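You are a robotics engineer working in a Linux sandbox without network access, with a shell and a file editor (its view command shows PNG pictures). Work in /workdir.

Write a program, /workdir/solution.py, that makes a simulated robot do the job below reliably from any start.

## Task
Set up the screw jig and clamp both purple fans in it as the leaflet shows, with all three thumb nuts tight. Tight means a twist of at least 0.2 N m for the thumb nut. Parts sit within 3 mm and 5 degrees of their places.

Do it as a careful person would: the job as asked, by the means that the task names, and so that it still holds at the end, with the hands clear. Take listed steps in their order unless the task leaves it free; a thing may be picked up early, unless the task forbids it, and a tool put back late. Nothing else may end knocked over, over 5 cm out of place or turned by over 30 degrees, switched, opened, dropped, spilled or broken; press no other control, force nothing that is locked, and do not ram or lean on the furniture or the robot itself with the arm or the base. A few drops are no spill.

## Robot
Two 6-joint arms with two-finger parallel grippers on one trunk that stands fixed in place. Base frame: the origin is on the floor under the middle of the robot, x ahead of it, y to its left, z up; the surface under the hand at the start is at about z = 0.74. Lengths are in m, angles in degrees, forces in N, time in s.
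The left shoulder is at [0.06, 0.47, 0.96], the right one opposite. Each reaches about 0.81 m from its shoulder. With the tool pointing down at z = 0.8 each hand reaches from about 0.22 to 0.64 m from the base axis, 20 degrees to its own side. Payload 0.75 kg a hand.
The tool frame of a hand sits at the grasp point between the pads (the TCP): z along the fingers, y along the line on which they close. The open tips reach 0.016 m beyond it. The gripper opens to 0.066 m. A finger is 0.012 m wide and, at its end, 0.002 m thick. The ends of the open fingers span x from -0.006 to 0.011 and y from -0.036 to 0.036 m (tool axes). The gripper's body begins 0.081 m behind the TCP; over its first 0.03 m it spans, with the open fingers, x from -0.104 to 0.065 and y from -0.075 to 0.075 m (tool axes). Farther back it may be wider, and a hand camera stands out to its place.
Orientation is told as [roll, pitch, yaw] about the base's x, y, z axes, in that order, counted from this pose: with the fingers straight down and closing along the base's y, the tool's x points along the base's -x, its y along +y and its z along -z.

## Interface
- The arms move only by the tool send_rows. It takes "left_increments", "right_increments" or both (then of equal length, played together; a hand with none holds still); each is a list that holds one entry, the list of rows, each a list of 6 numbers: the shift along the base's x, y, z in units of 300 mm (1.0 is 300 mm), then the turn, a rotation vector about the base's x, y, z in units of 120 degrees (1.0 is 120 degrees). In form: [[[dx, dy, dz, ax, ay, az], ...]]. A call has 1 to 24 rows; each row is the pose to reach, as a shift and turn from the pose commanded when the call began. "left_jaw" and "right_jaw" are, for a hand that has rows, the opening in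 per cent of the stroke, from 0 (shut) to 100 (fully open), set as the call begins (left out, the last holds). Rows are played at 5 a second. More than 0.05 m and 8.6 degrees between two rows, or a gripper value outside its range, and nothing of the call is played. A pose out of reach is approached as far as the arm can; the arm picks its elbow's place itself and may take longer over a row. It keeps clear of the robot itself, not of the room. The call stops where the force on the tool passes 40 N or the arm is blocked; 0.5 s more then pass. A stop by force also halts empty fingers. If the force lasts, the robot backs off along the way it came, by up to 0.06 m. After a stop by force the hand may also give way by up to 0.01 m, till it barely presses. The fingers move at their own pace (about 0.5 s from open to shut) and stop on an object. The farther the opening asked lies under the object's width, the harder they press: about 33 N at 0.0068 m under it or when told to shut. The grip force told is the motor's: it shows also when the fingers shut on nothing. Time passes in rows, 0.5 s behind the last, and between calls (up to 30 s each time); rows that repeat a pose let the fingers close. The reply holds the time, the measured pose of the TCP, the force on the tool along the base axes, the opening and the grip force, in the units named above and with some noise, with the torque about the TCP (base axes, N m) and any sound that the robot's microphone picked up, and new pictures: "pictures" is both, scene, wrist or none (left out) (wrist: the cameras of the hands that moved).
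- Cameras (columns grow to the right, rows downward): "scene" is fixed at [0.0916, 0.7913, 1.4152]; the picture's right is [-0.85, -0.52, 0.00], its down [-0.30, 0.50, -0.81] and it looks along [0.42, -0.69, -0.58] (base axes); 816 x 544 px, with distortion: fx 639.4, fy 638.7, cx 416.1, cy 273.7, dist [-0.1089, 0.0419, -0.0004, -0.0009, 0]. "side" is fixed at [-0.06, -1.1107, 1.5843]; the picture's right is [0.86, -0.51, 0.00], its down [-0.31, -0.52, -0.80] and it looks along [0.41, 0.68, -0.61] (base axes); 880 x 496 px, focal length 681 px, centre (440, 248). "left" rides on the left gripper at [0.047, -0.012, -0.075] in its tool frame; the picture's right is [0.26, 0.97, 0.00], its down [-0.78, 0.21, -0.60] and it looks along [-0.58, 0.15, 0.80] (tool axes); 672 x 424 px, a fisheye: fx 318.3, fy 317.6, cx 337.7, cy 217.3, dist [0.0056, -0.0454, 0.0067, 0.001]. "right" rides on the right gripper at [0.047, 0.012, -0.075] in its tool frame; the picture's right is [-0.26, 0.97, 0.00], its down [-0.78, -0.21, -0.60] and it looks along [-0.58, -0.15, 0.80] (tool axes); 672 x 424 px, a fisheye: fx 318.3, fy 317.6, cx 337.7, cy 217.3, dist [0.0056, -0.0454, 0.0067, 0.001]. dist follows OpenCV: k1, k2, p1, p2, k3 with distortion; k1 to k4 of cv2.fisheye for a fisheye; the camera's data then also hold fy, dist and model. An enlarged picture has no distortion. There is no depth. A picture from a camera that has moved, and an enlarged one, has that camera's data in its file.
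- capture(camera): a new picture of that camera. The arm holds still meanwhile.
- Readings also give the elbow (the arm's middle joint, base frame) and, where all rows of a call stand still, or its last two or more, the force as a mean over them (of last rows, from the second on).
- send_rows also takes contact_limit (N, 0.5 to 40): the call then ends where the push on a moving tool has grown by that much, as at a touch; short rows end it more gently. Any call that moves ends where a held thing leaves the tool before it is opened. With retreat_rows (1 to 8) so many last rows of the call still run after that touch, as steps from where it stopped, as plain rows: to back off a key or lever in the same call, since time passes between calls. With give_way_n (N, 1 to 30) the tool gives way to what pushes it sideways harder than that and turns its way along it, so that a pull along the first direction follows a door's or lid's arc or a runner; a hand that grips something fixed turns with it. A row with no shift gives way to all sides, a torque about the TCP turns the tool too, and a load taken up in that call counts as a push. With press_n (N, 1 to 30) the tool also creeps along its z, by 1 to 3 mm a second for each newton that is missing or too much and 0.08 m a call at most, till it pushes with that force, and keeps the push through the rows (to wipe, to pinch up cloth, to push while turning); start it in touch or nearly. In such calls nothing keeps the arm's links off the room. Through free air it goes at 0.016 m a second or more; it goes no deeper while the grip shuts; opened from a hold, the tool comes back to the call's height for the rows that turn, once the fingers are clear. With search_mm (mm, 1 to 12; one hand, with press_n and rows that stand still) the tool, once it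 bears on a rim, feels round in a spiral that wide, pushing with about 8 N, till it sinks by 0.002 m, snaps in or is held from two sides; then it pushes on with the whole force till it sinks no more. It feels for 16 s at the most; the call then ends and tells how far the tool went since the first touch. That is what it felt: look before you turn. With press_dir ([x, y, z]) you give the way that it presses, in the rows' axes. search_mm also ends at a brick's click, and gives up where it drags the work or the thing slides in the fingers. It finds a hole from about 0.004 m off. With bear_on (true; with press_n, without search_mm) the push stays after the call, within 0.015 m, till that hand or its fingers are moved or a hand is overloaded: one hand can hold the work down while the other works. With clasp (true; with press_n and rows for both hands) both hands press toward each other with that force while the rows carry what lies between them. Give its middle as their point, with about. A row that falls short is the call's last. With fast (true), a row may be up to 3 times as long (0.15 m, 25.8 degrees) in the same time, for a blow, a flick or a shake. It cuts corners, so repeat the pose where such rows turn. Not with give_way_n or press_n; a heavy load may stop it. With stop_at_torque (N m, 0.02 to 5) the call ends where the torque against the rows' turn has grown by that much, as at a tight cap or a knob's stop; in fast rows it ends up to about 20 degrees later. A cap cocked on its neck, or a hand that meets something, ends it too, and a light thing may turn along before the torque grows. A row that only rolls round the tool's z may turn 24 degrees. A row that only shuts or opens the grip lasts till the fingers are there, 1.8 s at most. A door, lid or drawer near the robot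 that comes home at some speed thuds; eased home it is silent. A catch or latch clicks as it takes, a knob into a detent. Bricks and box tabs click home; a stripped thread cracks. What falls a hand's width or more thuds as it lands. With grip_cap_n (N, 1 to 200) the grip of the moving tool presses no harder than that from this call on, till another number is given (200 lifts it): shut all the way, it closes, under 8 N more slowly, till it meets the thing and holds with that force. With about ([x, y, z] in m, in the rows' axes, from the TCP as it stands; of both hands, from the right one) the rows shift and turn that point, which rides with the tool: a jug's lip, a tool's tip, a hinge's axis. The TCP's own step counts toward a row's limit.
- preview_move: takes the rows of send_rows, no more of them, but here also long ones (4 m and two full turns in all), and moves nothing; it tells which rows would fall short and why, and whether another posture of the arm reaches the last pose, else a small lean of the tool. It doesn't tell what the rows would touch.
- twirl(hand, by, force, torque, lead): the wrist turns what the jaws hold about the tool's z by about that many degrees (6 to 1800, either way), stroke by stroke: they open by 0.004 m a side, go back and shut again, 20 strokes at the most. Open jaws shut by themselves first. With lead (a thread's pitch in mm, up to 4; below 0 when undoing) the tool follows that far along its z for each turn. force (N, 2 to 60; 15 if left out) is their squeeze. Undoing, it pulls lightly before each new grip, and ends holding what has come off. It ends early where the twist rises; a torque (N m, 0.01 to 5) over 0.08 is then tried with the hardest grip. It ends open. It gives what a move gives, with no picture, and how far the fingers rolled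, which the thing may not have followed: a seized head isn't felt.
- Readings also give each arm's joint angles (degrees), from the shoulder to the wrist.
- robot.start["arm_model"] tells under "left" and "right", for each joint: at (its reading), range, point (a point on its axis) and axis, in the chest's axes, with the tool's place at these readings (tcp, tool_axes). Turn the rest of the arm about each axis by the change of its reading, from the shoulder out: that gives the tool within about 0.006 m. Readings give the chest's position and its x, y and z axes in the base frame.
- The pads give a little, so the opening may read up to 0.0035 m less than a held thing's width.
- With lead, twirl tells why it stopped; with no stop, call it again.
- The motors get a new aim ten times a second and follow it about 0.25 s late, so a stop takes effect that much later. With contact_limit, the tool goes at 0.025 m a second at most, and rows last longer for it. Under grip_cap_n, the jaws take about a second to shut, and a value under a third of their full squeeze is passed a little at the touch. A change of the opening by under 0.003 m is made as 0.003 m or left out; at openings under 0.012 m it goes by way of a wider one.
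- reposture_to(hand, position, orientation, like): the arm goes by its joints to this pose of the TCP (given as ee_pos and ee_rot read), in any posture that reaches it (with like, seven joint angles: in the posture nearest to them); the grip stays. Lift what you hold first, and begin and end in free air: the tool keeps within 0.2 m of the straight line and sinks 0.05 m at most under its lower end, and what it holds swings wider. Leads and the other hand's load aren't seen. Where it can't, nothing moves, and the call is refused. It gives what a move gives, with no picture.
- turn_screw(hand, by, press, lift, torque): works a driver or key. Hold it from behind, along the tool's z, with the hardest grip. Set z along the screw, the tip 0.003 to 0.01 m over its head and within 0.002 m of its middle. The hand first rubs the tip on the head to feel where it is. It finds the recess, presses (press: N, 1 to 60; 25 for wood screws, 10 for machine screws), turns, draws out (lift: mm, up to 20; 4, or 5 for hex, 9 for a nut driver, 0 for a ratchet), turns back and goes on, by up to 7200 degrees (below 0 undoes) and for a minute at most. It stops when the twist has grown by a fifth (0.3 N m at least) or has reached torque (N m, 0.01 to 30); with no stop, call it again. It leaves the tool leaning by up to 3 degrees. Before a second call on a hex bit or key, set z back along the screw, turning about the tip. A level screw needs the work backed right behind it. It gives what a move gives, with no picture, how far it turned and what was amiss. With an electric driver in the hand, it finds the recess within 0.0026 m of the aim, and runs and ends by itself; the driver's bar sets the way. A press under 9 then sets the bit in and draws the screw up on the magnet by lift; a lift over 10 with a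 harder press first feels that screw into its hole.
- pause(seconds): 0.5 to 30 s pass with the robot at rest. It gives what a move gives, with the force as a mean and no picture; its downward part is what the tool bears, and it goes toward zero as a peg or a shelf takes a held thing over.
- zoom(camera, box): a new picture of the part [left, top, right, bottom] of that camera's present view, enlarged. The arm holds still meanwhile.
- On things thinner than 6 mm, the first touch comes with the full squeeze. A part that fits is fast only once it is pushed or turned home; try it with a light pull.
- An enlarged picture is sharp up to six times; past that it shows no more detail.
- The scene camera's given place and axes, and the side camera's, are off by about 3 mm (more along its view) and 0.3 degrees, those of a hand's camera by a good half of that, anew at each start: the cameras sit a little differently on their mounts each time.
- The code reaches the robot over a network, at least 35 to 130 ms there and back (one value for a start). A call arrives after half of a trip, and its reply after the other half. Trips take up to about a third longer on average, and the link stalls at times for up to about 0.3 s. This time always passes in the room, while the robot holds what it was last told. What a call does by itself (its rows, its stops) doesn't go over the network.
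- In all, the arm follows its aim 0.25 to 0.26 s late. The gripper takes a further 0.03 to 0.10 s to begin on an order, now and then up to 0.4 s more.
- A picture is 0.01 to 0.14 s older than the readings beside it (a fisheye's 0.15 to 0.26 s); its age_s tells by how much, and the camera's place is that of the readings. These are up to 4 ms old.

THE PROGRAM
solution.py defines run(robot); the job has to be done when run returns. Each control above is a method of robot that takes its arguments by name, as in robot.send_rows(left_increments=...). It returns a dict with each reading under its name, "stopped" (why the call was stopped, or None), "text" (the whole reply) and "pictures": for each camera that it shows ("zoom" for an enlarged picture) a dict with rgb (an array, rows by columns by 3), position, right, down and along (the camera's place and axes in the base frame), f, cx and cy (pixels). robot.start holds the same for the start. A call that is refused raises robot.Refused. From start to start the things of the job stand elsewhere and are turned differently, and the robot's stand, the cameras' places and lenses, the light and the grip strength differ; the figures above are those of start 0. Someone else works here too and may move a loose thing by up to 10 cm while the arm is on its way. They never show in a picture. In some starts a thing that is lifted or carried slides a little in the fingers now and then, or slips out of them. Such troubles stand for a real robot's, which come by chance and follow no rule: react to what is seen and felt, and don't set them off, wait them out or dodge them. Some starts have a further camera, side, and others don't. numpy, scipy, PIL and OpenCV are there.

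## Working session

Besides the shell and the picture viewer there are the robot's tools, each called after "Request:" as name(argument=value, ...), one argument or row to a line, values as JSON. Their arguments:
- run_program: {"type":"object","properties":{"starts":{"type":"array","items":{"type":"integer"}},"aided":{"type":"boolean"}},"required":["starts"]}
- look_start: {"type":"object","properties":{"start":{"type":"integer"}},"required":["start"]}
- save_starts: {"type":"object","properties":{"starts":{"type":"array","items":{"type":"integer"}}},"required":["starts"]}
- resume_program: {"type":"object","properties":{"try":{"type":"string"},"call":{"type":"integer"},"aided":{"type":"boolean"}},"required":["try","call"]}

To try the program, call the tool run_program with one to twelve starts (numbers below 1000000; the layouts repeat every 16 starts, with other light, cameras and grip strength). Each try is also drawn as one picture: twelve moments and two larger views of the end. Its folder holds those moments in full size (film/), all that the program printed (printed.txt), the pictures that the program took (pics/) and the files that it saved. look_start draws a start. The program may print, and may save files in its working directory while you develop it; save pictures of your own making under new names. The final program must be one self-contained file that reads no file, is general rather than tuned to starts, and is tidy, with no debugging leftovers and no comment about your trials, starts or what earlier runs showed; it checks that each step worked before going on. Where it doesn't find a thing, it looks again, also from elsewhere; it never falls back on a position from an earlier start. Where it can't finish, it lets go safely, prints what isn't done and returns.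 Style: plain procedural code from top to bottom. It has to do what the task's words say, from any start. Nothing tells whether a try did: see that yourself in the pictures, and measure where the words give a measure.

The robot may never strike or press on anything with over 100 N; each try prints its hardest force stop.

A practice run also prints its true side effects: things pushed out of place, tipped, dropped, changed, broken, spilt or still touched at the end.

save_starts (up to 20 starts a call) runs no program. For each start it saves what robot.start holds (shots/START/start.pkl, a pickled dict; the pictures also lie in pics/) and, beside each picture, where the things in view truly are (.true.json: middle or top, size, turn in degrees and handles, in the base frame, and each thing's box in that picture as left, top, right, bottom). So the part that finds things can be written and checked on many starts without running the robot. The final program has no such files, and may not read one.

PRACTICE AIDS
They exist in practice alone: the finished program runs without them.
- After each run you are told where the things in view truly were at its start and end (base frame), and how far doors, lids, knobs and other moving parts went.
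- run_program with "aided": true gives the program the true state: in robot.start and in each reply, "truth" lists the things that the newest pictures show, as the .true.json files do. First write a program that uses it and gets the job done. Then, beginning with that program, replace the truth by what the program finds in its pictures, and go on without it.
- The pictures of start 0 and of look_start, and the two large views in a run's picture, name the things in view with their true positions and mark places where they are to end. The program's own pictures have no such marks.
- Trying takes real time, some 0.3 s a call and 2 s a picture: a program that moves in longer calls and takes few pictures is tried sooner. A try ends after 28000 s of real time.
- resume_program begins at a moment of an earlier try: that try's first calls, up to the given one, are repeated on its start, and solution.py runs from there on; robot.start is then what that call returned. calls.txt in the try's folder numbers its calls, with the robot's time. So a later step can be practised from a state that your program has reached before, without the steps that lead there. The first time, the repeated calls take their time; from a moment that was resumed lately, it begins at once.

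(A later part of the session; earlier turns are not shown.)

```bash
cd /workdir && cat src/10_geometry.py src/20_shapes.py
```

```text
"""Sets up the screw jig and clamps both fans in it, in the order of the leaflet.

Lengths are in millimetres and poses are 4 x 4 matrices. Both arms are calibrated against the
jig plate. Every part is then located with a hand camera, picked, measured again in the fingers,
put in its place and checked there.
"""
import itertools

import cv2
import numpy as np
from scipy import ndimage
from scipy.spatial import ConvexHull
from scipy.spatial.transform import Rotation

# ---------------------------------------------------------------- poses

UP = np.array([0.0, 0.0, 1.0])
norm = np.linalg.norm


def make_pose(axes, place):
    pose = np.eye(4)
    pose[:3, :3], pose[:3, 3] = axes, place
    return pose


def shift(x, y, z):
    return make_pose(np.eye(3), (x, y, z))


def turn(axis, degrees):
    """A turn about x, y or z."""
    i, j = {'x': (1, 2), 'y': (2, 0), 'z': (0, 1)}[axis]
    pose = np.eye(4)
    pose[i, i] = pose[j, j] = np.cos(np.radians(degrees))
    pose[j, i] = np.sin(np.radians(degrees))
    pose[i, j] = -pose[j, i]
    return pose


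def invert(pose):
    return make_pose(pose[:3, :3].T, -pose[:3, 3] @ pose[:3, :3])


def apply(pose, points):
    return np.asarray(points, float) @ pose[:3, :3].T + pose[:3, 3]


def from_twist(twist, centre=np.zeros(3)):
    """The motion that turns about centre by twist[3:] (degrees) and shifts by twist[:3]."""
    axes = Rotation.from_rotvec(twist[3:], degrees=True).as_matrix()
    return make_pose(axes, twist[:3] + centre - axes @ centre)


def to_twist(motion, centre=np.zeros(3)):
    return np.r_[apply(motion, centre) - centre, Rotation.from_matrix(motion[:3, :3]).as_rotvec(degrees=True)]


def difference(goal, pose):
    """The shift and turn, in the room's axes, that bring pose to goal."""
    return to_twist(goal @ invert(pose), pose[:3, 3])


def angle_between(a, b):
    return np.degrees(np.arccos(np.clip(a @ b / norm(a) / norm(b), -1, 1)))


def bearing(vector):
    return np.degrees(np.arctan2(vector[1], vector[0]))


def wrap(degrees):
    return (degrees + 180) % 360 - 180


# ---------------------------------------------------------------- shapes
# A shape is a union of convex solids. Each row of its 'edges' holds a point, the edge's
# direction, the normals of the two faces that meet there, and the edge's sort.

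SOFT, SHARP, PRINTED = 0, 1, 2
SIDES = 64


def box(xs, ys, zs):
    return np.array(list(itertools.product(xs, ys, zs)), float)


def lathe(profile, x=0, y=0):
    """A round solid from (radius, height) pairs."""
    a = np.arange(SIDES) * 2 * np.pi / SIDES
    return np.vstack([np.c_[x + r * np.cos(a), y + r * np.sin(a), np.full(SIDES, z)] for r, z in profile])


def post(x, y, radius, height):
    return lathe([(radius, 0), (radius, height - 1), (radius - 1, height)], x, y)


def rounded_bar(xs, half_width, z0, z1, radius):
    a = (np.arange(SIDES) + 0.5) * 2 * np.pi / SIDES
    y = radius * np.cos(a) + np.sign(np.cos(a)) * (half_width - radius)
    z = radius * np.sin(a) + np.where(np.sin(a) > 0, z1 - radius, z0 + radius)
    return np.vstack([np.c_[np.full(SIDES, x), y, z] for x in xs])


def stroke(corners, sort=SHARP, facing=1):
    """Marks along a chain of points on a level face."""
    a, b = np.array(corners[:-1], float), np.array(corners[1:], float)
    return np.c_[a, b, np.tile([0, 0, facing, 0, 0, facing, sort], (len(a), 1))]


def circle(x, y, z, radius, sort=SHARP, facing=1):
    points = lathe([(radius, z)], x, y)
    return stroke(np.vstack([points, points[:1]]), sort, facing)


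def bores(places, height):
    return [circle(x, y, z, r, facing=f) for x, y, r in places for z, f in ((0, -1), (height, 1))]


def hull_edges(points):
    hull = ConvexHull(points)
    face, k = np.divmod(np.arange(hull.simplices.size), 3)
    other = hull.neighbors[face, k]
    n1, n2 = hull.equations[face, :3], hull.equations[other, :3]
    bend = (n1 * n2).sum(1)
    ends = [points[hull.simplices[face, (k + i) % 3]] for i in (1, 2)]
    return np.c_[ends[0], ends[1], n1, n2, bend < 0.85][(face < other) & (bend < 0.99999)]


def sample_edges(edges, step):
    length = norm(edges[:, 3:6] - edges[:, :3], axis=1)
    count = np.ceil(length / step).astype(int)
    share = np.concatenate([(np.arange(n) + 0.5) / n for n in count])[:, None]
    rows = np.repeat(edges, count, axis=0)
    along = rows[:, 3:6] - rows[:, :3]
    return np.c_[rows[:, :3] + share * along, along / np.repeat(length, count)[:, None], rows[:, 6:]]


def depth_outside(planes, points):
    """How far the points lie outside a solid (below zero: inside)."""
    return (points @ planes[:, :3].T + planes[:, 3]).max(-1)


def make_shape(colour, solids, marks=(), step=0.5):
    coarse = [solid[::4] if len(solid) > SIDES else solid for solid in solids]
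    planes = [np.unique(ConvexHull(solid).equations.round(5), axis=0) for solid in coarse]
    edges = [sample_edges(mark, step) for mark in marks]
    for i, solid in enumerate(solids):
        rows = sample_edges(hull_edges(solid), step)
        for other in planes[:i] + planes[i + 1:]:
            rows = rows[depth_outside(other, rows[:, :3]) > 0.05]
        edges.append(rows)
    edges = np.vstack(edges)
    corners = np.vstack(coarse)
    cloud = np.vstack([corners] + [sample_edges(hull_edges(solid), 3)[:, :3] for solid in coarse])
    cloud = cloud[np.unique((cloud / 1.5).round(), axis=0, return_index=True)[1]]
    low, high = corners.min(0), corners.max(0)
    return {'colour': colour, 'planes': planes, 'cloud': cloud, 'low': low, 'high': high,
            'edges': edges[np.random.default_rng(0).permutation(len(edges))],
            'middle': (low + high) / 2, 'radius': norm(corners - (low + high) / 2, axis=1).max(),
            'balls': [(solid.mean(0), norm(solid - solid.mean(0), axis=1).max()) for solid in coarse]}


def plate_shape():
    solids = [box((-145, 145), (-125, 125), (-16, 0)), post(0, 55, 4, 64.7), post(0, 69, 2, 49.5)]
    marks = []
    for side in (-1, 1):
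        solids += [post(118 * side, -61.5, 4, 57), post(37.8 * side, -61.5, 3, 12),
                   post(86.2 * side, -61.5, 3, 12), post(75 * side, -96.5, 3, 12)]
        x = 62.1 * side + 0.35
        marks += [circle(24.7 * side, 92.3, 0, 6.3), circle(99.3 * side, 92.3, 0, 6.3), circle(x, 55, 0, 44.7, PRINTED),
                  stroke([(x - 17.9, 12, 0), (x - 17.9, -87, 0), (x + 17.9, -87, 0), (x + 17.9, 12, 0)], PRINTED)]
    return make_shape('white', solids, marks, 1)


def fan_shape():
    """The head's middle is the origin; the handle lies along -x."""
    solids = [lathe([(44.2, 0), (45.5, 1.5), (46, 3.5), (45.5, 5.5), (44.2, 7)]),
              lathe([(41.5, 7), (41, 22), (39.5, 28), (35.5, 33.5), (28, 38), (15, 42.2)]),
              rounded_bar((-124, -38), 18, 5.5, 31, 6), rounded_bar((-143, -124), 16.5, 13, 23.5, 4)]
    marks = [circle(-116.5, y, 31, 0.5, PRINTED) for y in (-10.5, 10.5)]
    return make_shape('purple', solids, marks + [stroke([(-58, -3, 31), (-58, 3, 31)], PRINTED)], 1)


def finger_shape(side):
    """The inner face of the tip lies at y = 0."""
    def section(z, xs, ys):
        return box(xs, np.multiply(ys, side), (z,))
    knuckle = section(-39, (-23.6, 22), (5, 23))
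    root = section(-52, (-30, 30), (6, 26))
    return make_shape('black', [np.vstack([section(13, (-2.8, 7.8), (0, 2)), knuckle]),
                                np.vstack([knuckle, root, section(-62, (-29, 28), (6, 26))]),
                                box((-21, 21), (6 * side, 26 * side), (-80, -62))])


def palm_shape(side):
    """Rail, wrist and the two blocks that stand out from the hand."""
    return make_shape('black', [box((-24, 24), (-76, 76), (-106, -78)), box((-32, 32), (-28, 28), (-215, -106)),
                                box((24, 66), (-12 * side - 14, -12 * side + 14), (-100, -73)),
                                box((-112, -32), (-23, 23), (-142, -96))], step=20)


SHAPES = {
    'plate': plate_shape(),
    'leaflet': make_shape('white', [box((-150, 150), (-210, 210), (-3, 0))], step=3),
    'rack': make_shape('blue', [box((-87.5, 87.5), (-35, 35), (0, 12))], step=1),
    'pin': make_shape('white', [lathe([(4.8, 0), (6, 1.2), (6, 38.8), (4.8, 40)])]),
    'saddle': make_shape('orange', [box((-30, -18.7), (-11, 11), (0, 17.6)), box((18.7, 30), (-11, 11), (0, 17.6)),
                                    box((-18.7, 18.7), (-11, 11), (0, 5.5))],
                         bores([(-24.2, 0, 3.35), (24.2, 0, 3.35)], 17.6)),
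    'tail stop': make_shape('yellow', [box((-90, 90), (-8, 8), (0, 19.6))], bores([(-75, 0, 3.4), (75, 0, 3.4)], 19.6)),
    'fan': fan_shape(),
    'sleeve': make_shape('white', [lathe([(10, 0), (10, 32.5)])]),
    'bridge': make_shape('blue', [box((-133, 133), (-15, 15), (0, 10))],
                         bores([(x * s, 0, r) for x, r in ((118, 4.3), (72.5, 4.6), (51.5, 4.6)) for s in (-1, 1)], 10)),
    'bush': make_shape('brass', [lathe([(3.9, 0), (4.4, 0.5), (4.4, 9.5)]), lathe([(7.5, 9.5), (7.5, 19.5)])],
                       [circle(0, 0, 19.5, 4.95)]),
    'clamp bar': make_shape('red', [box((-80, 80), (-21, 21), (0, 8))], bores([(0, 0, 4.5), (0, 14, 2.7), (0, -14, 2.7)], 8)),
    'nut': make_shape('black', [lathe([(9, 0), (9, 6.8)]), lathe([(14.15, 6.8), (14.15, 18)])], [circle(0, 0, 18, 4.3)]),
    'finger+': finger_shape(1), 'finger-': finger_shape(-1),
    'left palm': palm_shape(1), 'right palm': palm_shape(-1),
}


def thing_at(kind, pose):
    return {'kind': kind, 'pose': pose}


def middle(thing):
    return apply(thing['pose'], SHAPES[thing['kind']]['middle'])


def hand_things(hand, tool, gap):
    return [thing_at('finger+', tool @ shift(0, gap / 2, 0)), thing_at('finger-', tool @ shift(0, -gap / 2, 0)),
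            thing_at(hand + ' palm', tool)]


def clearance(movers, things, enough=15.0):
    """The least distance between two groups of things, up to enough."""
    least = enough
    for mover, thing in itertools.product(movers, things):
        if norm(middle(mover) - middle(thing)) > SHAPES[mover['kind']]['radius'] + SHAPES[thing['kind']]['radius'] + least:
            continue
        for a, b in ((mover, thing), (thing, mover)):
            shape = SHAPES[b['kind']]
            points = apply(invert(b['pose']) @ a['pose'], SHAPES[a['kind']]['cloud'])
            points = points[((points > shape['low'] - least) & (points < shape['high'] + least)).all(1)]
            if len(points):
                least = min(least, *(depth_outside(planes, points).min() for planes in shape['planes']))
        if least < 0:
            break
    return least


def first_hit(eye, points, things, swell=-0.3):
    """Where the lines of sight to the points first meet a thing: 0 at the eye, 1 at the point."""
    nearest = np.full(len(points), np.inf)
    for thing in things:
        shape, inward = SHAPES[thing['kind']], invert(thing['pose'])
        start = apply(inward, eye)
        rays = apply(inward, points) - start
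        units = rays / norm(rays, axis=1)[:, None]
        for planes, (centre, radius) in zip(shape['planes'], shape['balls']):
            ahead = units @ (centre - start)
            close = np.flatnonzero(((centre - start) ** 2).sum() - np.maximum(ahead, 0) ** 2 < (radius + 1) ** 2)
            if len(close):
                rate = rays[close] @ planes[:, :3].T + 1e-12
                cross = (swell - planes[:, :3] @ start - planes[:, 3]) / rate
                enter, leave = np.where(rate < 0, cross, 0).max(1), np.where(rate > 0, cross, np.inf).min(1)
                nearest[close] = np.minimum(nearest[close], np.where(enter < leave, enter, np.inf))
    return nearest
```

```bash
cd /workdir && cat src/30_vision.py
```

```text
# ---------------------------------------------------------------- fitting shapes to pictures
# A view is a picture with its camera's pose in the room and the hand's own shapes.

HUES = {'red': (-20, 13, 0.28), 'orange': (10, 43, 0.28), 'yellow': (36, 72, 0.2), 'brass': (24, 122, 0.26),
        'blue': (204, 238, 0.25), 'purple': (248, 315, 0.16), 'table': (135, 182, 0.24)}
RANDOM = np.random.default_rng(0)


def project(view, points):
    x, y, z = np.moveaxis(apply(invert(view['pose']), points), -1, 0)
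    if view.get('model') == 'fisheye':
        radius = np.hypot(x, y) + 1e-9
        off_axis = np.minimum(np.arctan2(radius, z), 1.3)
        scale = off_axis * np.polyval([*view['dist'][3::-1], 1], off_axis ** 2) / radius
    else:
        scale = 1 / np.maximum(z, 1)
    return np.stack([x * scale * view['f'] + view['cx'], y * scale * view.get('fy', view['f']) + view['cy']], -1)


def sight_lines(view, pixels):
    """Unit vectors in the room's axes."""
    flat = (pixels - np.array([view['cx'], view['cy']])) / [view['f'], view.get('fy', view['f'])]
    radius = norm(flat, axis=-1, keepdims=True) + 1e-9
    off_axis = np.arctan(radius)
    if view.get('model') == 'fisheye':
        for _ in range(8):
            off_axis = np.minimum(radius / np.polyval([*view['dist'][3::-1], 1], off_axis ** 2), 1.3)
    return np.concatenate([flat / radius * np.sin(off_axis), np.cos(off_axis)], -1) @ view['pose'][:3, :3].T


def on_level(view, pixels, height):
    eye, lines = view['pose'][:3, 3], sight_lines(view, pixels)
    return eye + lines * (height - eye[2]) / np.minimum(lines[..., 2:], -0.01)


def in_picture(view, pixels):
    inside = ((pixels > 4) & (pixels < np.array(view['rgb'].shape[1::-1]) - 5)).all(-1)
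    if view.get('model') == 'fisheye':
        inside &= norm(pixels - [view['cx'], view['cy']], axis=-1) < 0.98 * view['f']
    return inside


def lookup(image, pixels):
    columns = np.clip(pixels[..., 0] + 0.5, 0, image.shape[1] - 1).astype(int)
    return image[np.clip(pixels[..., 1] + 0.5, 0, image.shape[0] - 1).astype(int), columns]


def tint(view, colour):
    """For each pixel, how far it has this colour (0 to 1)."""
    def above(values, limit, width):
        return np.clip((values - limit) / width + 0.5, 0, 1)
    smooth = cv2.GaussianBlur(view['rgb'].astype(np.float32) / 255, (0, 0), 0.8)
    hue, saturation, value = cv2.split(cv2.cvtColor(smooth, cv2.COLOR_RGB2HSV))
    if colour == 'white':
        return above(-saturation, -0.21, 0.08) * above(value, 0.33, 0.12)
    if colour == 'black':
        return above(-saturation * value, -0.065, 0.03) * above(-value, -0.55, 0.1)
    low, high, least = HUES[colour]
    off = np.abs(wrap(hue - (low + high) / 2))
    return above(-off, (low - high) / 2, 6) * above(saturation + 0.5 * np.maximum(value - 0.85, 0), least, 0.08)


def pixel_rates(view, points):
    """The points' pixels, and how these change as the points move along x, y and z."""
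    pixels = project(view, points)
    return pixels, np.stack([(project(view, points + 0.01 * axis) - pixels) / 0.01 for axis in np.eye(3)], -1)


def outline(view, things, others, spacing=3):
    """The edges of the things that the view should show: point, direction, way out of the silhouette, sort."""
    eye, rows = view['pose'][:3, 3], []
    for thing in things:
        edges, axes = SHAPES[thing['kind']]['edges'], thing['pose'][:3, :3]
        to_eye = apply(invert(thing['pose']), eye) - edges[:, :3]
        front1, front2 = (edges[:, 6:9] * to_eye).sum(1) > 0, (edges[:, 9:12] * to_eye).sum(1) > 0
        shown = (front1 != front2) | (front1 & (edges[:, 12] != SOFT))
        edges, contour = edges[shown], (front1 != front2)[shown, None]
        outward = contour * (edges[:, 6:9] + edges[:, 9:12]) @ axes.T
        rows.append(np.c_[apply(thing['pose'], edges[:, :3]), edges[:, 3:6] @ axes.T, outward, edges[:, 12]])
    rows = np.vstack(rows)
    rows = rows[np.argsort(~rows[:, 6:9].any(1), kind='stable')]
    pixels = project(view, rows[:, :3])
    kept = np.flatnonzero(in_picture(view, pixels))
    rows = rows[kept[np.unique(pixels[kept] // spacing @ [1, 1000], return_index=True)[1]]]
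    hiders = [other for other in view['hand'] if all(other is not thing for thing in things)]
    rows = rows[(first_hit(eye, rows[:, :3], things + others) > 1) & (first_hit(eye, rows[:, :3], hiders, 0.7) > 1)]
    across = np.cross(rows[:, 3:6], rows[:, :3] - eye)
    across *= (np.sign((across * rows[:, 6:9]).sum(1)) / (norm(across, axis=1) + 1e-9))[:, None]
    rows[:, 6:9] = across * np.isinf(first_hit(eye, rows[:, :3] + 0.8 * across, things))[:, None]
    return rows


def linearise(view, rows, centre, basis):
    """Pixels, normals and silhouette sides of the edges, and how the pixels follow each twist of the basis."""
    pixels, rates = pixel_rates(view, rows[:, :3])
    normals = np.einsum('nij,nj->ni', rates, rows[:, 3:6])[:, ::-1] * [-1, 1]
    normals /= norm(normals, axis=1)[:, None] + 1e-9
    sides = np.sign(np.einsum('ni,nij,nj->n', normals, rates, rows[:, 6:9]))
    motions = basis[:3].T + np.cross(np.radians(basis[3:].T), (rows[:, :3] - centre)[:, None])
    return pixels, normals, sides, np.einsum('nij,nkj->nik', rates, motions)


def moved(things, motion):
    return [thing_at(thing['kind'], motion @ thing['pose']) for thing in things]


def cue_maps(view, colour, low, high, scale):
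    """Directed edge strength and colour slope in a part of the picture."""
    crop = cv2.resize(view['rgb'][low[1]:high[1], low[0]:high[0]], None, fx=scale, fy=scale, interpolation=cv2.INTER_AREA)
    smooth = cv2.GaussianBlur(np.sqrt(crop.astype(np.float32) + 12) * 20, (0, 0), 0.8)
    gx, gy = cv2.Sobel(smooth, cv2.CV_32F, 1, 0) / 8, cv2.Sobel(smooth, cv2.CV_32F, 0, 1) / 8
    cos2, sin2 = (gx * gx - gy * gy).mean(2), (2 * gx * gy).mean(2)
    strength = 3 * (np.hypot(cos2, sin2) + 25)
    share = tint({'rgb': crop}, colour)
    return cv2.merge([cos2 / strength, sin2 / strength,
                      cv2.Sobel(share, cv2.CV_32F, 1, 0) / -8, cv2.Sobel(share, cv2.CV_32F, 0, 1) / -8])


def search(view, things, others, centre, basis):
    """A random search that narrows down on the best agreement of edges and colour."""
    guess, spread, maps = np.zeros(basis.shape[1]), np.eye(basis.shape[1]), None
    for step in range(9):
        motion = from_twist(basis @ guess, centre)
        if step % 3 == 0:
            rows = outline(view, moved(things, motion), others)
            rows, drawn_at = rows[RANDOM.permutation(len(rows))[:240]], motion
        if len(rows) < 8:
            break
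        now = motion @ invert(drawn_at)
        edges = np.c_[apply(now, rows[:, :3]), rows[:, 3:6] @ now[:3, :3].T, rows[:, 6:9] @ now[:3, :3].T]
        pixels, normals, sides, rates = linearise(view, edges, apply(motion, centre), basis)
        doubt = np.sqrt(np.mean(np.einsum('ni,nik,kl,njl,nj->n', normals, rates, spread, rates, normals)))
        if maps is None:
            low = np.maximum(pixels.min(0) - 4 * doubt - 15, 0).astype(int)
            scale = min(1, max(0.3, 9 / doubt))
            maps = cue_maps(view, SHAPES[things[0]['kind']]['colour'], low, (pixels.max(0) + 4 * doubt + 15).astype(int), scale)
        blur = np.clip(0.45 * doubt * scale, 0.7, 12)
        weights = np.c_[normals[:, 0] ** 2 - normals[:, 1] ** 2, 2 * normals.prod(1), normals * sides[:, None]]
        tries = RANDOM.standard_normal((600, len(guess))) @ np.linalg.cholesky(spread).T
        tries[0] = 0
        places = (pixels - low + 0.5 + np.tensordot(tries, rates, (1, 2))) * scale - 0.5
        places = places.astype(np.float32)
        cues = cv2.remap(cv2.GaussianBlur(maps, (0, 0), blur), places[..., 0], places[..., 1], cv2.INTER_LINEAR)
        scores = cues.reshape(600, -1) @ weights.ravel() * (1 + blur) / len(rows) - 0.004 * ((guess + tries) ** 2).sum(1)
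        best = tries[np.argsort(-scores)[:20]]
        guess = guess + best[0]
        spread = 0.6 * (best - best[0]).T @ (best - best[0]) / 20 + 0.05 * spread
    return guess


def edge_offsets(view, pixels, normals, printed, reach):
    """How far along each normal the nearest clear edge or printed line lies, and how clear it is."""
    steps = np.arange(-2 * reach - 8, 2 * reach + 9) / 2
    profiles = 0
    for side in (-1, 0, 1):
        places = (pixels + side * normals[:, ::-1] * [1, -1])[:, None] + steps[:, None] * normals[:, None]
        places = places.astype(np.float32)
        profiles = profiles + cv2.remap(view['rgb'], places[..., 0], places[..., 1], cv2.INTER_LINEAR,
                                        borderMode=cv2.BORDER_REPLICATE) / 3
    grey = profiles.mean(2)
    ridge = 6 * ndimage.gaussian_filter1d(grey, 2, 1, 2) - np.abs(ndimage.gaussian_filter1d(grey, 2, 1, 1))
    slope = 2 * np.sqrt((ndimage.gaussian_filter1d(profiles, 1.4, 1, 1) ** 2).mean(2))
    strength = np.where(printed[:, None], ridge, slope)
    before, here, after = strength[:, 5:-7], strength[:, 6:-6], strength[:, 7:-5]
    scores = ((here >= before) & (here > after) & (here > 2.5)) * np.sqrt(np.abs(here)) * np.exp(-(steps[6:-6] / reach) ** 2)
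    pick = np.arange(len(pixels)), scores.argmax(1)
    a, b, c = before[pick], here[pick], after[pick]
    return steps[6:-6][pick[1]] + 0.25 * (a - c) / np.minimum(a - 2 * b + c, -1e-6), (scores[pick] > 0) * b * b / (b * b + 36)


def fit(view, things, others, doubts):
    """Moves the things together, within the doubts, till their edges lie on the picture's.

    The doubts are pairs of a frame and six standard deviations along and about its axes.
    """
    centre, columns = middle(things[0]), []
    for frame, sigmas in doubts:
        for twist in np.diag(sigmas):
            columns.append(to_twist(frame @ from_twist(twist / 100) @ invert(frame), centre) * 100)
    axes, sizes, _ = np.linalg.svd(np.array(columns).T, full_matrices=False)
    basis = axes * sizes
    guess = search(view, things, others, centre, basis)
    result = {'motion': np.eye(4), 'share': 0.0, 'count': 0}
    for reach in (6, 4, 3, 2, 2):
        motion = from_twist(basis @ guess, centre)
        rows = outline(view, moved(things, motion), others)
        if len(rows) < 8:
            return result
        pixels, normals, _, rates = linearise(view, rows, apply(motion, centre), basis)
        offsets, clear = edge_offsets(view, pixels, normals, rows[:, 9] == PRINTED, reach)
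        rates, change = np.einsum('ni,nik->nk', normals, rates), np.zeros(6)
        for width in np.array([0.7, 0.5, 0.35, 0.35]) * reach:
            weights = clear / (1 + ((offsets - rates @ change) / width) ** 2) ** 2
            knowledge = rates.T @ (rates * weights[:, None])
            change = np.linalg.solve(knowledge + np.eye(6), rates.T @ (weights * offsets) - guess)
        guess = guess + change
    agree = (np.abs(offsets - rates @ change) < 1) & (clear > 0.2)
    motion = from_twist(basis @ guess, centre)
    return {'motion': motion, 'share': agree.mean(), 'count': agree.sum(), 'surprise': norm(guess),
            'centre': apply(motion, centre), 'covariance': basis @ np.linalg.inv(knowledge + np.eye(6)) @ basis.T}


def overlap(view, thing, others):
    """How well the thing's silhouette matches its colour in the picture, and how much of it is in view."""
    shape, eye = SHAPES[thing['kind']], view['pose'][:3, 3]
    corners = project(view, apply(thing['pose'], shape['cloud']))
    low, high = corners.min(0), corners.max(0)
    rim = 3 + 0.15 * (high - low).min()
    pixels = np.stack(np.meshgrid(*np.linspace(low - rim, high + rim, 48).T), -1).reshape(-1, 2)
    points = eye + sight_lines(view, pixels)
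    own = first_hit(eye, points, [thing], 0)
    covered = np.isfinite(own)
    free = in_picture(view, pixels) & np.isinf(first_hit(eye, points, view['hand'], 1))
    if (covered & free).sum() < 20:
        return 0.0, 0.0
    alike = [other for other in others if SHAPES[other['kind']]['colour'] == shape['colour']]
    free &= np.where(covered, first_hit(eye, points, others) >= own, np.isinf(first_hit(eye, points, alike, 1)))
    near = ndimage.binary_dilation(covered.reshape(48, 48), iterations=5).ravel()
    coloured = lookup(tint(view, shape['colour']), pixels) > 0.5
    match = (covered & coloured & free).sum() / max(1, ((covered | coloured & near) & free).sum())
    return match, (covered & free).sum() / covered.sum()
```

```bash
cd /workdir && cat dev/kin.py dev/lib.py dev/util.py dev/base.py dev/e8.py dev/t2.py
```

```text
import numpy as np
from scipy.spatial.transform import Rotation as Rot
R0=np.diag([-1.,1,-1])
SH={'left':np.array([0.06,0.47,0.96]),'right':np.array([0.06,-0.47,0.96])}
def rx(a): c,s=np.cos(a),np.sin(a); return np.array([[1,0,0],[0,c,-s],[0,s,c]])
def ry(a): c,s=np.cos(a),np.sin(a); return np.array([[c,0,s],[0,1,0],[-s,0,c]])
def rz(a): c,s=np.cos(a),np.sin(a); return np.array([[c,-s,0],[s,c,0],[0,0,1]])
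TOOL=np.array([[0,0,1.],[0,1,0],[-1,0,0]])   # tool axes in last link frame
L3=0.2
def fk(h,q,full=False):
    """q: waist (about +z), shoulder, elbow(viperx), roll, pitch, roll  [rad]"""
    R=rz(q[0]); P=[SH[h],SH[h]]; A=[np.array([0,0,1.]),R[:,1]]
    R=R@ry(q[1]); p=SH[h]+R@[0.05955,0,0.3]; P.append(p); A.append(R[:,1])
    R=R@ry(q[2]); p=p+R@[0.3,0,0]; P.append(p); A.append(R[:,0])
    R=R@rx(q[3]); P.append(p); A.append(R[:,1])
    R=R@ry(q[4]); P.append(p); A.append(R[:,0])
    R=R@rx(q[5]); t=p+R@[L3,0,0]
    if full: return t,R@TOOL,np.array(P),np.array(A)
    return t,R@TOOL
LU=np.hypot(0.05955,0.3); AU=np.arctan2(0.05955,0.3)
def ik(h,p,R):
    w=p-R[:,2]*L3-SH[h]; r=np.hypot(w[0],w[1]); d=np.hypot(r,w[2])
    c=(d*d-LU*LU-0.09)/(2*LU*0.3)
    if c>1: return None
    b=np.arccos(c); q0=np.arctan2(w[1],w[0])
    q1=np.arctan2(r,w[2])-np.arctan2(0.3*np.sin(b),LU+0.3*np.cos(b))-AU
    q2=b+AU-np.pi/2
    M=(rz(q0)@ry(q1+q2)).T@R@TOOL.T
    q4=np.arccos(np.clip(M[0,0],-1,1)); q3=np.arctan2(M[1,0],-M[2,0]); q5=np.arctan2(M[0,1],M[0,2])
    return np.array([q0,q1,q2,q3,q4,q5])
def q_of(h,a):
    a=np.radians(a); s=-1 if h=='left' else 1
    return np.array([s*a[0],a[1],a[3]-np.pi/2,s*a[4],a[5],s*a[6]])
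def rd(r,h):
    return np.array(r[h+'_ee_pos']), Rot.from_euler('xyz',r[h+'_ee_rot'],degrees=True).as_matrix()@R0
def ori(yaw,tilt): return Rot.from_euler('yz',[-tilt,yaw],degrees=True).as_matrix()@R0
def jac(h,q):
    t,R,P,A=fk(h,q,True)
    return np.vstack([np.cross(A,t-P).T,A.T])
def qread(r,h):
    q=q_of(h,r[h+'_joint angles']); p,R=rd(r,h)
    t,Q,P,A=fk(h,q,True); J=jac(h,q)
    Je=np.zeros((3,6)); Je[:,:2]=np.cross(A[:2],P[2]-P[:2]).T
    a=np.radians(0.04)
    M=np.vstack([J[:3]/1e-4,J[3:]/a,Je/1e-4,np.eye(6)/a])
    y=np.r_[(p-t)/1e-4,Rot.from_matrix(R@Q.T).as_rotvec()/a,(r[h+'_elbow']-P[2])/1e-4,np.zeros(6)]
    return q+np.linalg.lstsq(M,y,rcond=None)[0]
import sys,time,json,glob,os; sys.path.insert(0,'/workdir/dev')
from util import *
for f in sorted(glob.glob('/workdir/src/*.py')): exec(compile(open(f).read(),f,'exec'))
np.set_printoptions(precision=2,suppress=True,linewidth=200)
def overlay(view,things,others=(),k=1,im=None,col=None,spacing=3):
    im=cv2.resize(view['rgb'],None,fx=k,fy=k,interpolation=cv2.INTER_CUBIC) if im is None else im
    rows=outline(view,list(things),list(others),spacing)
    for (u,v),r in zip((project(view,rows[:,:3])+0.5)*k-0.5,rows): cv2.circle(im,(int(u*16),int(v*16)),9,col or ((255,0,0) if r[6:9].any() else (255,0,255)),-1,cv2.LINE_AA,4)
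    return im
def campose_mm(pic):
    U,_,V=np.linalg.svd(np.array([pic['right'],pic['down'],pic['along']]).T); return make_pose(U@V,np.array(pic['position'])*1000)
def readpose(r,h): return make_pose(Rotation.from_euler('xyz',r[h+'_ee_rot'],degrees=True).as_matrix()@np.diag([-1,1,-1]),np.array(r[h+'_ee_pos'])*1000)
from scipy.spatial import cKDTree
def shapefit(build,g,free,cases,nz,reaches=(8,6,4,3,2,2),prior=0.05):
    """build(g) sets SHAPES; cases(z) -> list of (view, things, others)"""
    g=dict(g); z=np.zeros(nz)
    def model(g,z):
        build(g); out=[]
        for view,things,others in cases(z):
            rows=outline(view,things,others,1); px,nn,_,_=linearise(view,rows,np.zeros(3),np.eye(6)[:,:1]); out.append((px,nn,rows[:,9]))
        return out
    def resid(ms,meas):
        r=[]
        for (px,nn,_),(P,N,w,P0) in zip(ms,meas):
            f=lambda p,n:np.c_[p,8*(n[:,0]**2-n[:,1]**2),16*n.prod(1)]
            d,j=cKDTree(f(px,nn)).query(f(P0,N)); r.append(np.where(d<2.5,((P-px[j])*nn[j]).sum(1)*np.sign((nn[j]*N).sum(1)),np.nan))
        return np.concatenate(r)
    for reach in reaches:
        ms=model(g,z); meas=[]
        for (view,_,_),(px,nn,k) in zip(cases(z),ms):
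            o,w=edge_offsets(view,px[::3],nn[::3],k[::3]==2,reach); meas.append((px[::3]+o[:,None]*nn[::3],nn[::3],w,px[::3]))
        y=resid(ms,meas); w=np.concatenate([m[2] for m in meas])
        A=[(y-resid(model(dict(g,**{f:g[f]+0.05}),z),meas))/0.05 for f in free]
        build(g); b0=build; build=lambda g:None
        A+=[(y-resid(model(g,z+0.03*e),meas))/0.03 for e in np.eye(nz)]; build=b0
        A=np.array(A).T; ok=np.isfinite(A).all(1)&(np.abs(A).max(1)<25); A,y,w=A[ok],y[ok],w[ok]; d=np.zeros(A.shape[1]); z0=np.r_[np.zeros(len(free)),z]
        for sc in (reach,reach/2,reach/3,reach/3):
            ww=w/(1+((y-A@d)/sc)**2)**2; H=A.T@(A*ww[:,None])+np.eye(len(d))*np.r_[[3]*len(free),[prior]*nz]; d=np.linalg.solve(H,A.T@(ww*y)-prior*z0)
        for j,f in enumerate(free): g[f]+=d[j]
        z=z+d[len(free):]
    r=y-A@d; good=(abs(r)<1)&(w>.2); build(g)
    print(' '.join('%s=%.2f'%(f,g[f]) for f in free),'| n',good.sum(),'/',len(r),'rms %.2f'%r[good].std())
    return g,z
def mount0(h):
    s=1 if h=='left' else -1
    U,_,V=np.linalg.svd(np.array([[0.2555*s,-0.776,-0.5767],[0.9668,0.2052*s,0.1522*s],[0,-0.5964,0.8027]])); return make_pose(U@V,[47,-12.4*s,-75.5])
import pickle, numpy as np, cv2
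from PIL import Image
def load(run): return pickle.load(open(f'/workdir/runs/{run}/log.pkl','rb'))
def sheet(ims,name,cols=2,scale=1):
    h=max(i.shape[0] for i in ims); w=max(i.shape[1] for i in ims)
    rows=(len(ims)+cols-1)//cols
    W=np.zeros((rows*h,cols*w,3),np.uint8)
    for k,i in enumerate(ims):
        W[k//cols*h:k//cols*h+i.shape[0],k%cols*w:k%cols*w+i.shape[1]]=i
    if scale!=1: W=cv2.resize(W,None,fx=scale,fy=scale,interpolation=cv2.INTER_AREA if scale<1 else cv2.INTER_CUBIC)
    Image.fromarray(W).save(f'/workdir/v/{name}.png')
def plot(series,w=520,h=300,title='',dots=False):
    im=np.full((h,w,3),255,np.uint8); cols=[(200,0,0),(0,0,220),(0,150,0),(200,120,0),(150,0,150),(0,150,150)]
    xs=np.concatenate([s[0] for s in series]); ys=np.concatenate([s[1] for s in series])
    x0,x1,y0,y1=xs.min(),xs.max()+1e-9,ys.min(),ys.max()+1e-9
    f=lambda x,y:np.c_[45+(np.array(x)-x0)/(x1-x0)*(w-55),h-20-(np.array(y)-y0)/(y1-y0)*(h-40)].astype(np.int32)
    for v in np.linspace(y0,y1,5):
        p=f([x0,x1],[v,v]); cv2.line(im,tuple(map(int,p[0])),tuple(map(int,p[1])),(225,225,225)); cv2.putText(im,'%.2f'%v,(0,int(p[0][1])),0,0.38,(0,0,0))
    cv2.putText(im,'%.2f'%x0,(40,h-4),0,0.38,(0,0,0)); cv2.putText(im,'%.2f'%x1,(w-45,h-4),0,0.38,(0,0,0)); cv2.putText(im,title,(60,12),0,0.45,(0,0,0))
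    for k,s in enumerate(series):
        P=f(s[0],s[1])
        if not dots: cv2.polylines(im,[P],False,cols[k%6],1,cv2.LINE_AA)
        for p in P: cv2.circle(im,tuple(map(int,p)),2 if dots else 1,cols[k%6],-1)
    return im
import pickle, time
LOG=[]
cmd={}
RB=[None]
def log(tag,r):
    d={k:v for k,v in r.items() if k!='pictures'}
    d['pics']={c:{a:b for a,b in p.items()} for c,p in r.get('pictures',{}).items()}
    d['tag']=tag; d['cmd']={h:[c.copy() for c in cmd[h]] for h in cmd}
    LOG.append(d)
def move(h,p,R,tag='',pics=None,hold=0,step=0.04,**kw):
    robot=RB[0]
    p=np.array(p,float)
    dp=p-cmd[h][0]; dr=Rot.from_matrix(R@cmd[h][1].T).as_rotvec(degrees=True)
    n=int(max(1,np.ceil(np.linalg.norm(dp)/step),np.ceil(np.linalg.norm(dr)/8)))
    if n+hold>24:
        move(h,cmd[h][0]+dp/2,Rot.from_rotvec(dr/2,degrees=True).as_matrix()@cmd[h][1],'via')
        return move(h,p,R,tag,pics,hold,step,**kw)
    rows=[list(dp*(i+1)/n/0.3)+list(dr*(i+1)/n/120) for i in range(n)]
    rows+= [rows[-1]]*hold
    if pics: kw['pictures']=pics
    r=robot.send_rows(**{h+'_increments':[rows]},**kw)
    cmd[h]=[p,R]
    log((tag,h),r)
    if r['stopped']: print('STOP',tag,r['text'])
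    return r
def run(robot):
    RB[0]=robot
    for h in ('left','right'): cmd[h]=[rd(robot.start,h)[0],R0.copy()]
    log(('start',''),robot.start)
    t=time.time()
    try: job(robot)
    finally:
        pickle.dump(LOG,open('log.pkl','wb')); print('real',t,time.time()-t)
OFF={'left':np.radians([-2.3,0,0.7,5,-2.3,1]),'right':np.radians([1.4,-0.9,1.9,-2.2,-2.7,1])}
def true_move(h,p,R,tag,**kw):
    q=ik(h,np.array(p,float),R)
    if q is None: print('unreach',tag); return None
    return move(h,*fk(h,q-OFF[h]-np.radians([0,1.0,0.2,0,0.3,0])),tag,**kw)
def truecam(r,h):
    p,R=fk(h,qread(r,h)+OFF[h]); p0,R0_=rd(r,h); c,C=campose(r['pictures'][h]); D=R@R0_.T
    return p+D@(c-p0),D@C
def close(robot,h,X,half,az,tilt,dist,tag):
    R=ori(az,tilt); X=np.array(X,float); s=1 if h=='right' else -1
    d=R@np.array([-0.5,-0.13*s,0.85]); p=X-d*dist-R@np.array([0.047,0.012*s,-0.075])

    true_move(h,[p[0],p[1],max(p[2]+0.02,0.88)],R,'via')
    r=true_move(h,p,R,(tag,'wide'),pics='wrist',hold=3)
    if r is None: return
    pic=r['pictures'][h]; uv=proj(pic,X,truecam(r,h)); w=max(40,half*318/dist)
    log(((tag,'zoom'),h),robot.zoom(camera=h,box=[int(max(0,uv[0]-w)),int(max(0,uv[1]-w)),int(min(671,uv[0]+w)),int(min(423,uv[1]+w))]))
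    true_move(h,[p[0],p[1],max(p[2]+0.02,0.88)],R,'via')
def job(robot):
    S=robot.start['pictures']; pic=S['scene']
    P=np.array([0.42,-0.10,0.95]); d=P-pic['position']; d/=np.linalg.norm(d)
    z=np.array([0,0,-1.]); z=z-d*(z@d); z/=np.linalg.norm(z)
    for k in range(3):
        x=-d if k==1 else np.cross(d*(1-k),z)
        R=np.array([x,np.cross(z,x),z]).T
        print(k,np.degrees(ik('right',P+z*0.04,R)).round())
        true_move('right',P+z*0.04,R,'via')
        r=true_move('right',P+z*0.04,R,'grip',hold=3,right_jaw=30)
        for X,half in ((P-z*0.05,0.2),(P,0.09)):
            uv=proj(pic,X); w=half*pic['f']/np.linalg.norm(X-pic['position']); hh=w*544/816
            log((('grip','zoom'),'scene'),robot.zoom(camera='scene',box=[int(uv[0]-w),int(max(0,uv[1]-hh)),int(uv[0]+w),int(uv[1]+hh)]))
    move('right',[0.25,-0.45,1.0],ori(0,0),right_jaw=100)
    for h,s in (('left',1),('right',-1)):
        true_move(h,[0.42,0.06*s,0.90],ori(-45*s,0),'via')
        for j in (100,70,40,15,0):
            true_move(h,[0.42,0.06*s,0.90],ori(-45*s,0),('jaw',j),pics='wrist',hold=5,**{h+'_jaw':j})
            if j in (40,0): log((('jawz',j),h),robot.zoom(camera=h,box=[236,90,436,290]))
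        true_move(h,[0.42,0.06*s,0.92],ori(-45*s,0),'via',**{h+'_jaw':100})
        if h=='left':
            for az,t,dist in ((0,0,0.2),(-80,0,0.2),(-90,30,0.21),(0,30,0.22)): close(robot,h,[0.55,0.36,0.76] if az<0 else [0.56,0.241,0.76],0.11,az,t,dist,'fan')
            for az,t,dist in ((-45,-15,0.14),(-90,25,0.15)):
                close(robot,h,[0.314,0.029,0.76],0.03,az,t,dist,'pin'); close(robot,h,[0.34,0.17,0.75],0.02,az,t,dist,'bush')
            close(robot,h,[0.35,0.27,0.75],0.1,0,-20,0.22,'rack')
        else:
            for az,t,dist in ((20,-15,0.14),(20,35,0.15)):
                close(robot,h,[0.39,-0.437,0.756],0.03,az,t,dist,'sleeve'); close(robot,h,[0.347,-0.495,0.749],0.04,az,t,dist,'saddle')
                close(robot,h,onplane(S['side'],np.array([364,283.]),0.75),0.025,az+40,t,dist,'nut')
            for az,t in ((0,5),(80,20)):
                close(robot,h,[0.449,-0.306,0.75],0.1,az,t,0.2,'tail'); close(robot,h,onplane(S['side'],np.array([538,260.]),0.748),0.09,az,t,0.2,'clamp'); close(robot,h,onplane(S['side'],np.array([465,248.]),0.75),0.14,az,t,0.25,'bridge')
        move(h,[0.25,s*0.55,1.05],ori(0,0),'away')
t0=__import__('time').time()
exec(open('dev/lib.py').read())
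print(time.time()-t0,{k:(len(s['edges']),len(s['cloud']),sum(map(len,s['planes']))) for k,s in SHAPES.items()})
L=load('004_start0'); ims=[]
for d in L:
    for h,pic in d['pics'].items():
        if h not in ('left','right') or d['tag'][0]=='jig': continue
        tool=readpose(d,h); view=dict(pic,pose=campose_mm(pic),hand=hand_things(h,tool,66)); pl=thing_at('plate',shift(495,0,758)@turn('z',-90))
        t0=time.time(); rs=[fit(view,[pl],[],[(tool@shift(0,0,-50),[7,7,7,3,3,3])]) for k in range(3)]
        print(h,[(r['count'],round(r['share'],2)) for r in rs],'%.2f'%((time.time()-t0)/3))
        im=overlay(view,moved([pl],max(rs,key=lambda r:r['count'])['motion'])); 
        ims.append(overlay(view,view['hand'][:2],im=im,col=(0,255,255)))
sheet([ims[i] for i in (0,3,6,20)],'a',2,1.3)
```

View /workdir/start0/pics/000_scene.png

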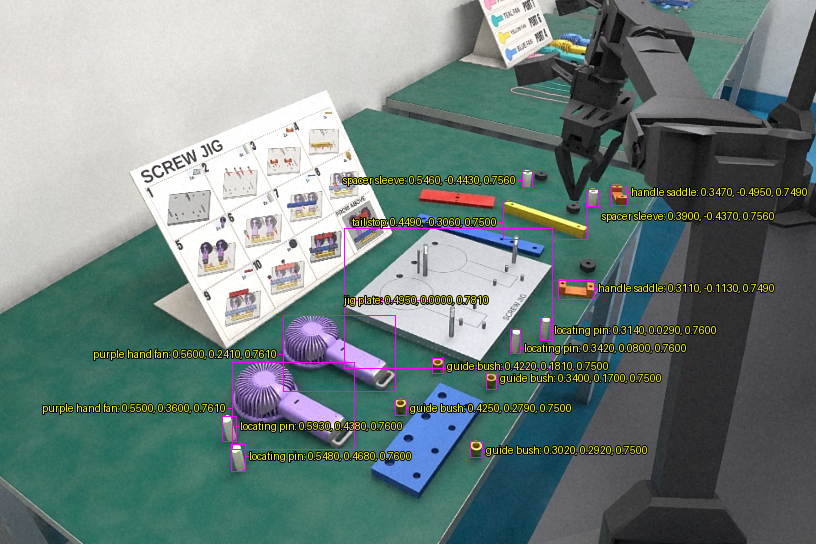

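```bash
cd /workdir && cat dev/t3.py dev/t4.py; ls v; cat shots/0/pics/000_scene.true.json | head -c 3500; ls runs/003_start0/pics runs/002_start0/pics
```

```text
exec(open('dev/lib.py').read())
L=load('008_start0')
J=[(l['tag'][1],list(l['pics'].values())[0],L[i-(l['tag'][0][0]=='jawz')][l['tag'][1]+'_grip_width']*1000) for i,l in enumerate(L) if l['tag'][0][:1] in(('jaw',),('jawz',)) and l['tag'][0][1]>0]
J=[(h,p,{66:66,46:46.2,26:26.4,10:9.9}[round(g)]) for h,p,g in J]
def build(g):
    for s,n in ((1,'finger+'),(-1,'finger-')):
        sec=lambda z,xs,ys:box(np.add(xs,s*g['dx']),np.multiply(ys,s),(z+s*g['dz'],))
        SHAPES[n]=make_shape('black',[np.vstack([sec(13,(g['x0'],g['x1']),(g['y0'],g['y0']+g['t'])),sec(-30,(g['X0'],g['X1']),(g['Y0'],g['Y1']))])])
        e=SHAPES[n]['edges']; SHAPES[n]['edges']=e[e[:,2]>-25]
def cases(z):
    return [(dict(p,pose=from_twist(z[6*(h=='right'):][:6]*[1,1,1,.02,.02,.02],mount0(h)[:3,3])@mount0(h),hand=[]),hand_things(h,np.eye(4),g)[:2],[]) for h,p,g in J]
g=dict(x0=-2.13,x1=7.8,y0=-0.2,t=1.5,X0=-17.2,X1=16.4,Y0=3.96,Y1=20.4,dx=0,dz=0); build(g)
z=np.zeros(12)
for h in ('left','right'):
    v,t,o=[c for c,j in zip(cases(z),J) if j[0]==h][2]; r=fit(v,t,o,[(mount0(h),[2,2,2,.01,.01,.01])]); print(r['share'],to_twist(invert(r['motion']))); z[6*(h=='right'):][:3]=-r['motion'][:3,3]
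z1=z.copy()
g,z=shapefit(build,g,['dx','dz','x0','y0','t','X0','X1','Y0','Y1'],lambda z:cases(z+z1),12,(12,10,8,6,4,3,2,2)); z=z+z1; print(z)
sheet([overlay(*c,spacing=5) for c in [cases(z)[i] for i in (0,3,5,8)]],'a',2,1.2)

out=[]
for k in range(16):
    st=pickle.load(open(f'shots/{k}/start.pkl','rb'))
    for h in ('left','right'):
        v=dict(st['pictures'][h],pose=mount0(h),hand=[]); t=hand_things(h,np.eye(4),66)[:2]
        r=fit(v,t,[],[(mount0(h),[2,2,2,.03,.03,.03])]); out.append(np.r_[to_twist(invert(r['motion']),mount0(h)[:3,3])[:3],r['share'],st[h+'_grip_width']*1000])
out=np.array(out).reshape(16,10); print(out[:6]); print(out.mean(0),out.std(0),out.min(0))
exec(open('dev/lib.py').read())
V,F=pickle.load(open('dev/m14.pkl','rb'))
def mmp(M): M=M.copy(); M[:3,3]*=1000; return M
C=[]
for (pic,cam),fi in zip(V,([0],[0,1],[0,1],[0])):
    cam=mmp(cam); hand=hand_things('left',cam@invert(from_twist(np.array([-1,2.4,.3,0,0,0]))@mount0('left')),66)[:2]
    fans=[thing_at('fan',mmp(f)) for f in F]
    for i in fi: C.append((dict(pic,pose=cam,hand=hand),fans[i],[fans[1-i]]))
L=load('005_start12'); Ms=pickle.load(open('dev/m13.pkl','rb')); cam=shift(445,50,758)@turn('z',-90)@invert(mmp(Ms['scene']))
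Z=[l['pics']['zoom'] for l in L if l['tag'][0]=='part'][9:11]
tr=[t for t in json.load(open('shots/12/pics/000_side.true.json'))['things'] if 'fan' in t['name']]
fans=[thing_at('fan',shift(*np.array(t['centre'])*1000)@turn('z',t['yaw']+90)@turn('y',-4)@shift(48.5,0,-21)) for t in sorted(tr,key=lambda t:t['centre'][1])]
print([f['pose'][:3,3] for f in fans])
for i in (0,1): C.append((dict(Z[i],pose=cam,hand=[]),fans[i],[fans[1-i]]))
def build(g):
    r=g['r']; zc=g['zc']
    solids=[lathe([(r-1.8,zc-g['th']),(r-.5,zc-g['th']*.6),(r,zc),(r-.5,zc+g['th']*.6),(r-1.8,zc+g['th'])]),
       lathe([(g['c0'],zc+g['th']),(g['c1'],22),(g['c2'],28),(g['c3'],33),(28,g['z4']),(g['hub'],42.2)]),
       rounded_bar((g['e'],-38),g['w'],g['b'],g['t'],g['q']),rounded_bar((g['le'],g['e']),g['lw'],g['lb'],g['lt'],4)]
    marks=[circle(g['sx'],y,g['t'],0.5,PRINTED) for y in (-10.5,10.5)]+[stroke([(g['ux'],-3,g['t']),(g['ux'],3,g['t'])],PRINTED),circle(0,0,42.2,g['hub'])]
    SHAPES['fan']=make_shape('purple',solids,marks,1)
g=dict(r=46,zc=3.5,th=3.5,c0=41.5,c1=41,c2=39.5,c3=35.5,z4=38,hub=14.5,e=-124,w=18,b=5.5,t=31,q=6,le=-143,lw=16.5,lb=13,lt=23.5,sx=-116.5,ux=-58); build(g)
for i,(v,f,o) in enumerate(C):
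    r=fit(v,[f],o,[(f['pose'],[3,3,2,.5,.5,1] if i<6 else [1,1,1,.1,.5,.5])]); print(r['share'],to_twist(r['motion'],middle(f))); C[i]=(v,moved([f],r['motion'])[0],o)
def cases(z): return [(v,[thing_at('fan',f['pose']@from_twist(z[6*i:6*i+6]*([1,1,1,.3,.3,.3] if i<6 else [.2,.2,.05,.02,.1,.1])))],o) for i,(v,f,o) in enumerate(C)]
g,z=shapefit(build,g,list(g),cases,6*len(C),(8,6,5,4,3,3),1)
print([np.degrees(np.arcsin(c[1][0]['pose'][2,0])).round(1) for c in cases(z)],[c[1][0]['pose'][2,3].round(1) for c in cases(z)])
sheet([overlay(*c) for c in [cases(z)[i] for i in (0,2,4,5,6,7)]],'a',3,0.8)
a.png
b.png
c.png
d.png
m0.png
m1.png
m2.png
m2.txt
m3.png
{"time_s": 0.0, "things": [{"name": "jig plate", "centre": [0.495, 0.0, 0.781], "size": [0.29, 0.25, 0.083], "yaw": -90.0, "tilt": 0, "foot_top_z": [0.74, 0.823], "box": [344, 228, 552, 368]}, {"name": "locating pin", "centre": [0.548, 0.468, 0.76], "size": [0.012, 0.012, 0.04], "yaw": 149.0, "tilt": 0, "foot_top_z": [0.74, 0.78], "box": [231, 444, 245, 471]}, {"name": "guide bush", "centre": [0.34, 0.17, 0.75], "size": [0.015, 0.015, 0.02], "yaw": 151.0, "tilt": 0, "foot_top_z": [0.74, 0.759], "box": [486, 373, 496, 389]}, {"name": "locating pin", "centre": [0.314, 0.029, 0.76], "size": [0.012, 0.012, 0.04], "yaw": -155.0, "tilt": 0, "foot_top_z": [0.74, 0.78], "box": [540, 317, 550, 340]}, {"name": "guide bush", "centre": [0.425, 0.279, 0.75], "size": [0.015, 0.015, 0.02], "yaw": 39.0, "tilt": 0, "foot_top_z": [0.74, 0.759], "box": [395, 399, 406, 415]}, {"name": "locating pin", "centre": [0.593, 0.438, 0.76], "size": [0.012, 0.012, 0.04], "yaw": 56.0, "tilt": 0, "foot_top_z": [0.74, 0.78], "box": [222, 416, 236, 441]}, {"name": "guide bush", "centre": [0.302, 0.292, 0.75], "size": [0.015, 0.015, 0.02], "yaw": 91.0, "tilt":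 0, "foot_top_z": [0.74, 0.759], "box": [470, 441, 482, 457]}, {"name": "locating pin", "centre": [0.342, 0.08, 0.76], "size": [0.012, 0.012, 0.04], "yaw": -16.0, "tilt": 0, "foot_top_z": [0.74, 0.78], "box": [510, 329, 520, 353]}, {"name": "guide bush", "centre": [0.422, 0.181, 0.75], "size": [0.015, 0.015, 0.02], "yaw": -6.0, "tilt": 0, "foot_top_z": [0.74, 0.759], "box": [432, 358, 443, 373]}, {"name": "handle saddle", "centre": [0.311, -0.113, 0.749], "size": [0.06, 0.022, 0.018], "yaw": 21.0, "tilt": 0, "foot_top_z": [0.74, 0.758], "box": [558, 280, 594, 299]}, {"name": "purple hand fan", "centre": [0.56, 0.241, 0.761], "size": [0.092, 0.189, 0.042], "yaw": -91.0, "tilt": 4, "foot_top_z": [0.733, 0.789], "handles": [[0.524, 0.242, 0.756]], "box": [283, 315, 395, 391]}, {"name": "spacer sleeve", "centre": [0.39, -0.437, 0.756], "size": [0.018, 0.018, 0.032], "yaw": -13.0, "tilt": 0, "foot_top_z": [0.74, 0.772], "box": [586, 189, 598, 206]}, {"name": "handle saddle", "centre": [0.347, -0.495, 0.749], "size": [0.06, 0.022, 0.018], "yaw": 120.0, "tilt": 0, "foot_top_z": [0.74, 0.758], "box": [611, 185, 627, 205]}, {"name": "purple hand fan", "centre": [0.55, 0.36, 0.761], "size": [0.092, 0.189, 0.042], "yaw": -90.0, "tilt": 4, "foot_top_z": [0.733, 0.789], "handles": [[0.514, 0.36, 0.756]], "box": [232, 362, 354, 449]}, {"name": "spacer sleeve", "centre": [0.546, -0.443, 0.756], "size": [0.018, 0.018, 0.032], "yaw": 153.0, "tilt": 0, "foot_top_z": [0.74, 0.772], "box": [522, 171, 532, 187]}, {"name": "tail stop", "centre": [0.449, -0.306, 0.75], "size": [0.18, 0.016, 0.02], "yaw": -5.0, "tilt": 0, "foot_top_z": [0.74, 0.76], "box": [503, 201, 587, 239]}]}runs/002_start0/pics:
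000_left.json
000_left.png
000_right.json
000_right.png
000_scene.json
000_scene.png
000_side.json
000_side.png
001_zoom.json
001_zoom.png
002_zoom.json
002_zoom.png
003_zoom.json
003_zoom.png
004_zoom.json
004_zoom.png
005_zoom.json
005_zoom.png
006_zoom.json
006_zoom.png
007_zoom.json
007_zoom.png
008_zoom.json
008_zoom.png
009_zoom.json
009_zoom.png
010_zoom.json
010_zoom.png

runs/003_start0/pics:
000_left.json
000_left.png
000_right.json
000_right.png
000_scene.json
000_scene.png
000_side.json
000_side.png
002_left.json
002_left.png
058_left.json
058_left.png
059_left.json
059_left.png
060_left.json
060_left.png
061_left.json
061_left.png
063_left.json
063_left.png
064_left.json
064_left.png
```

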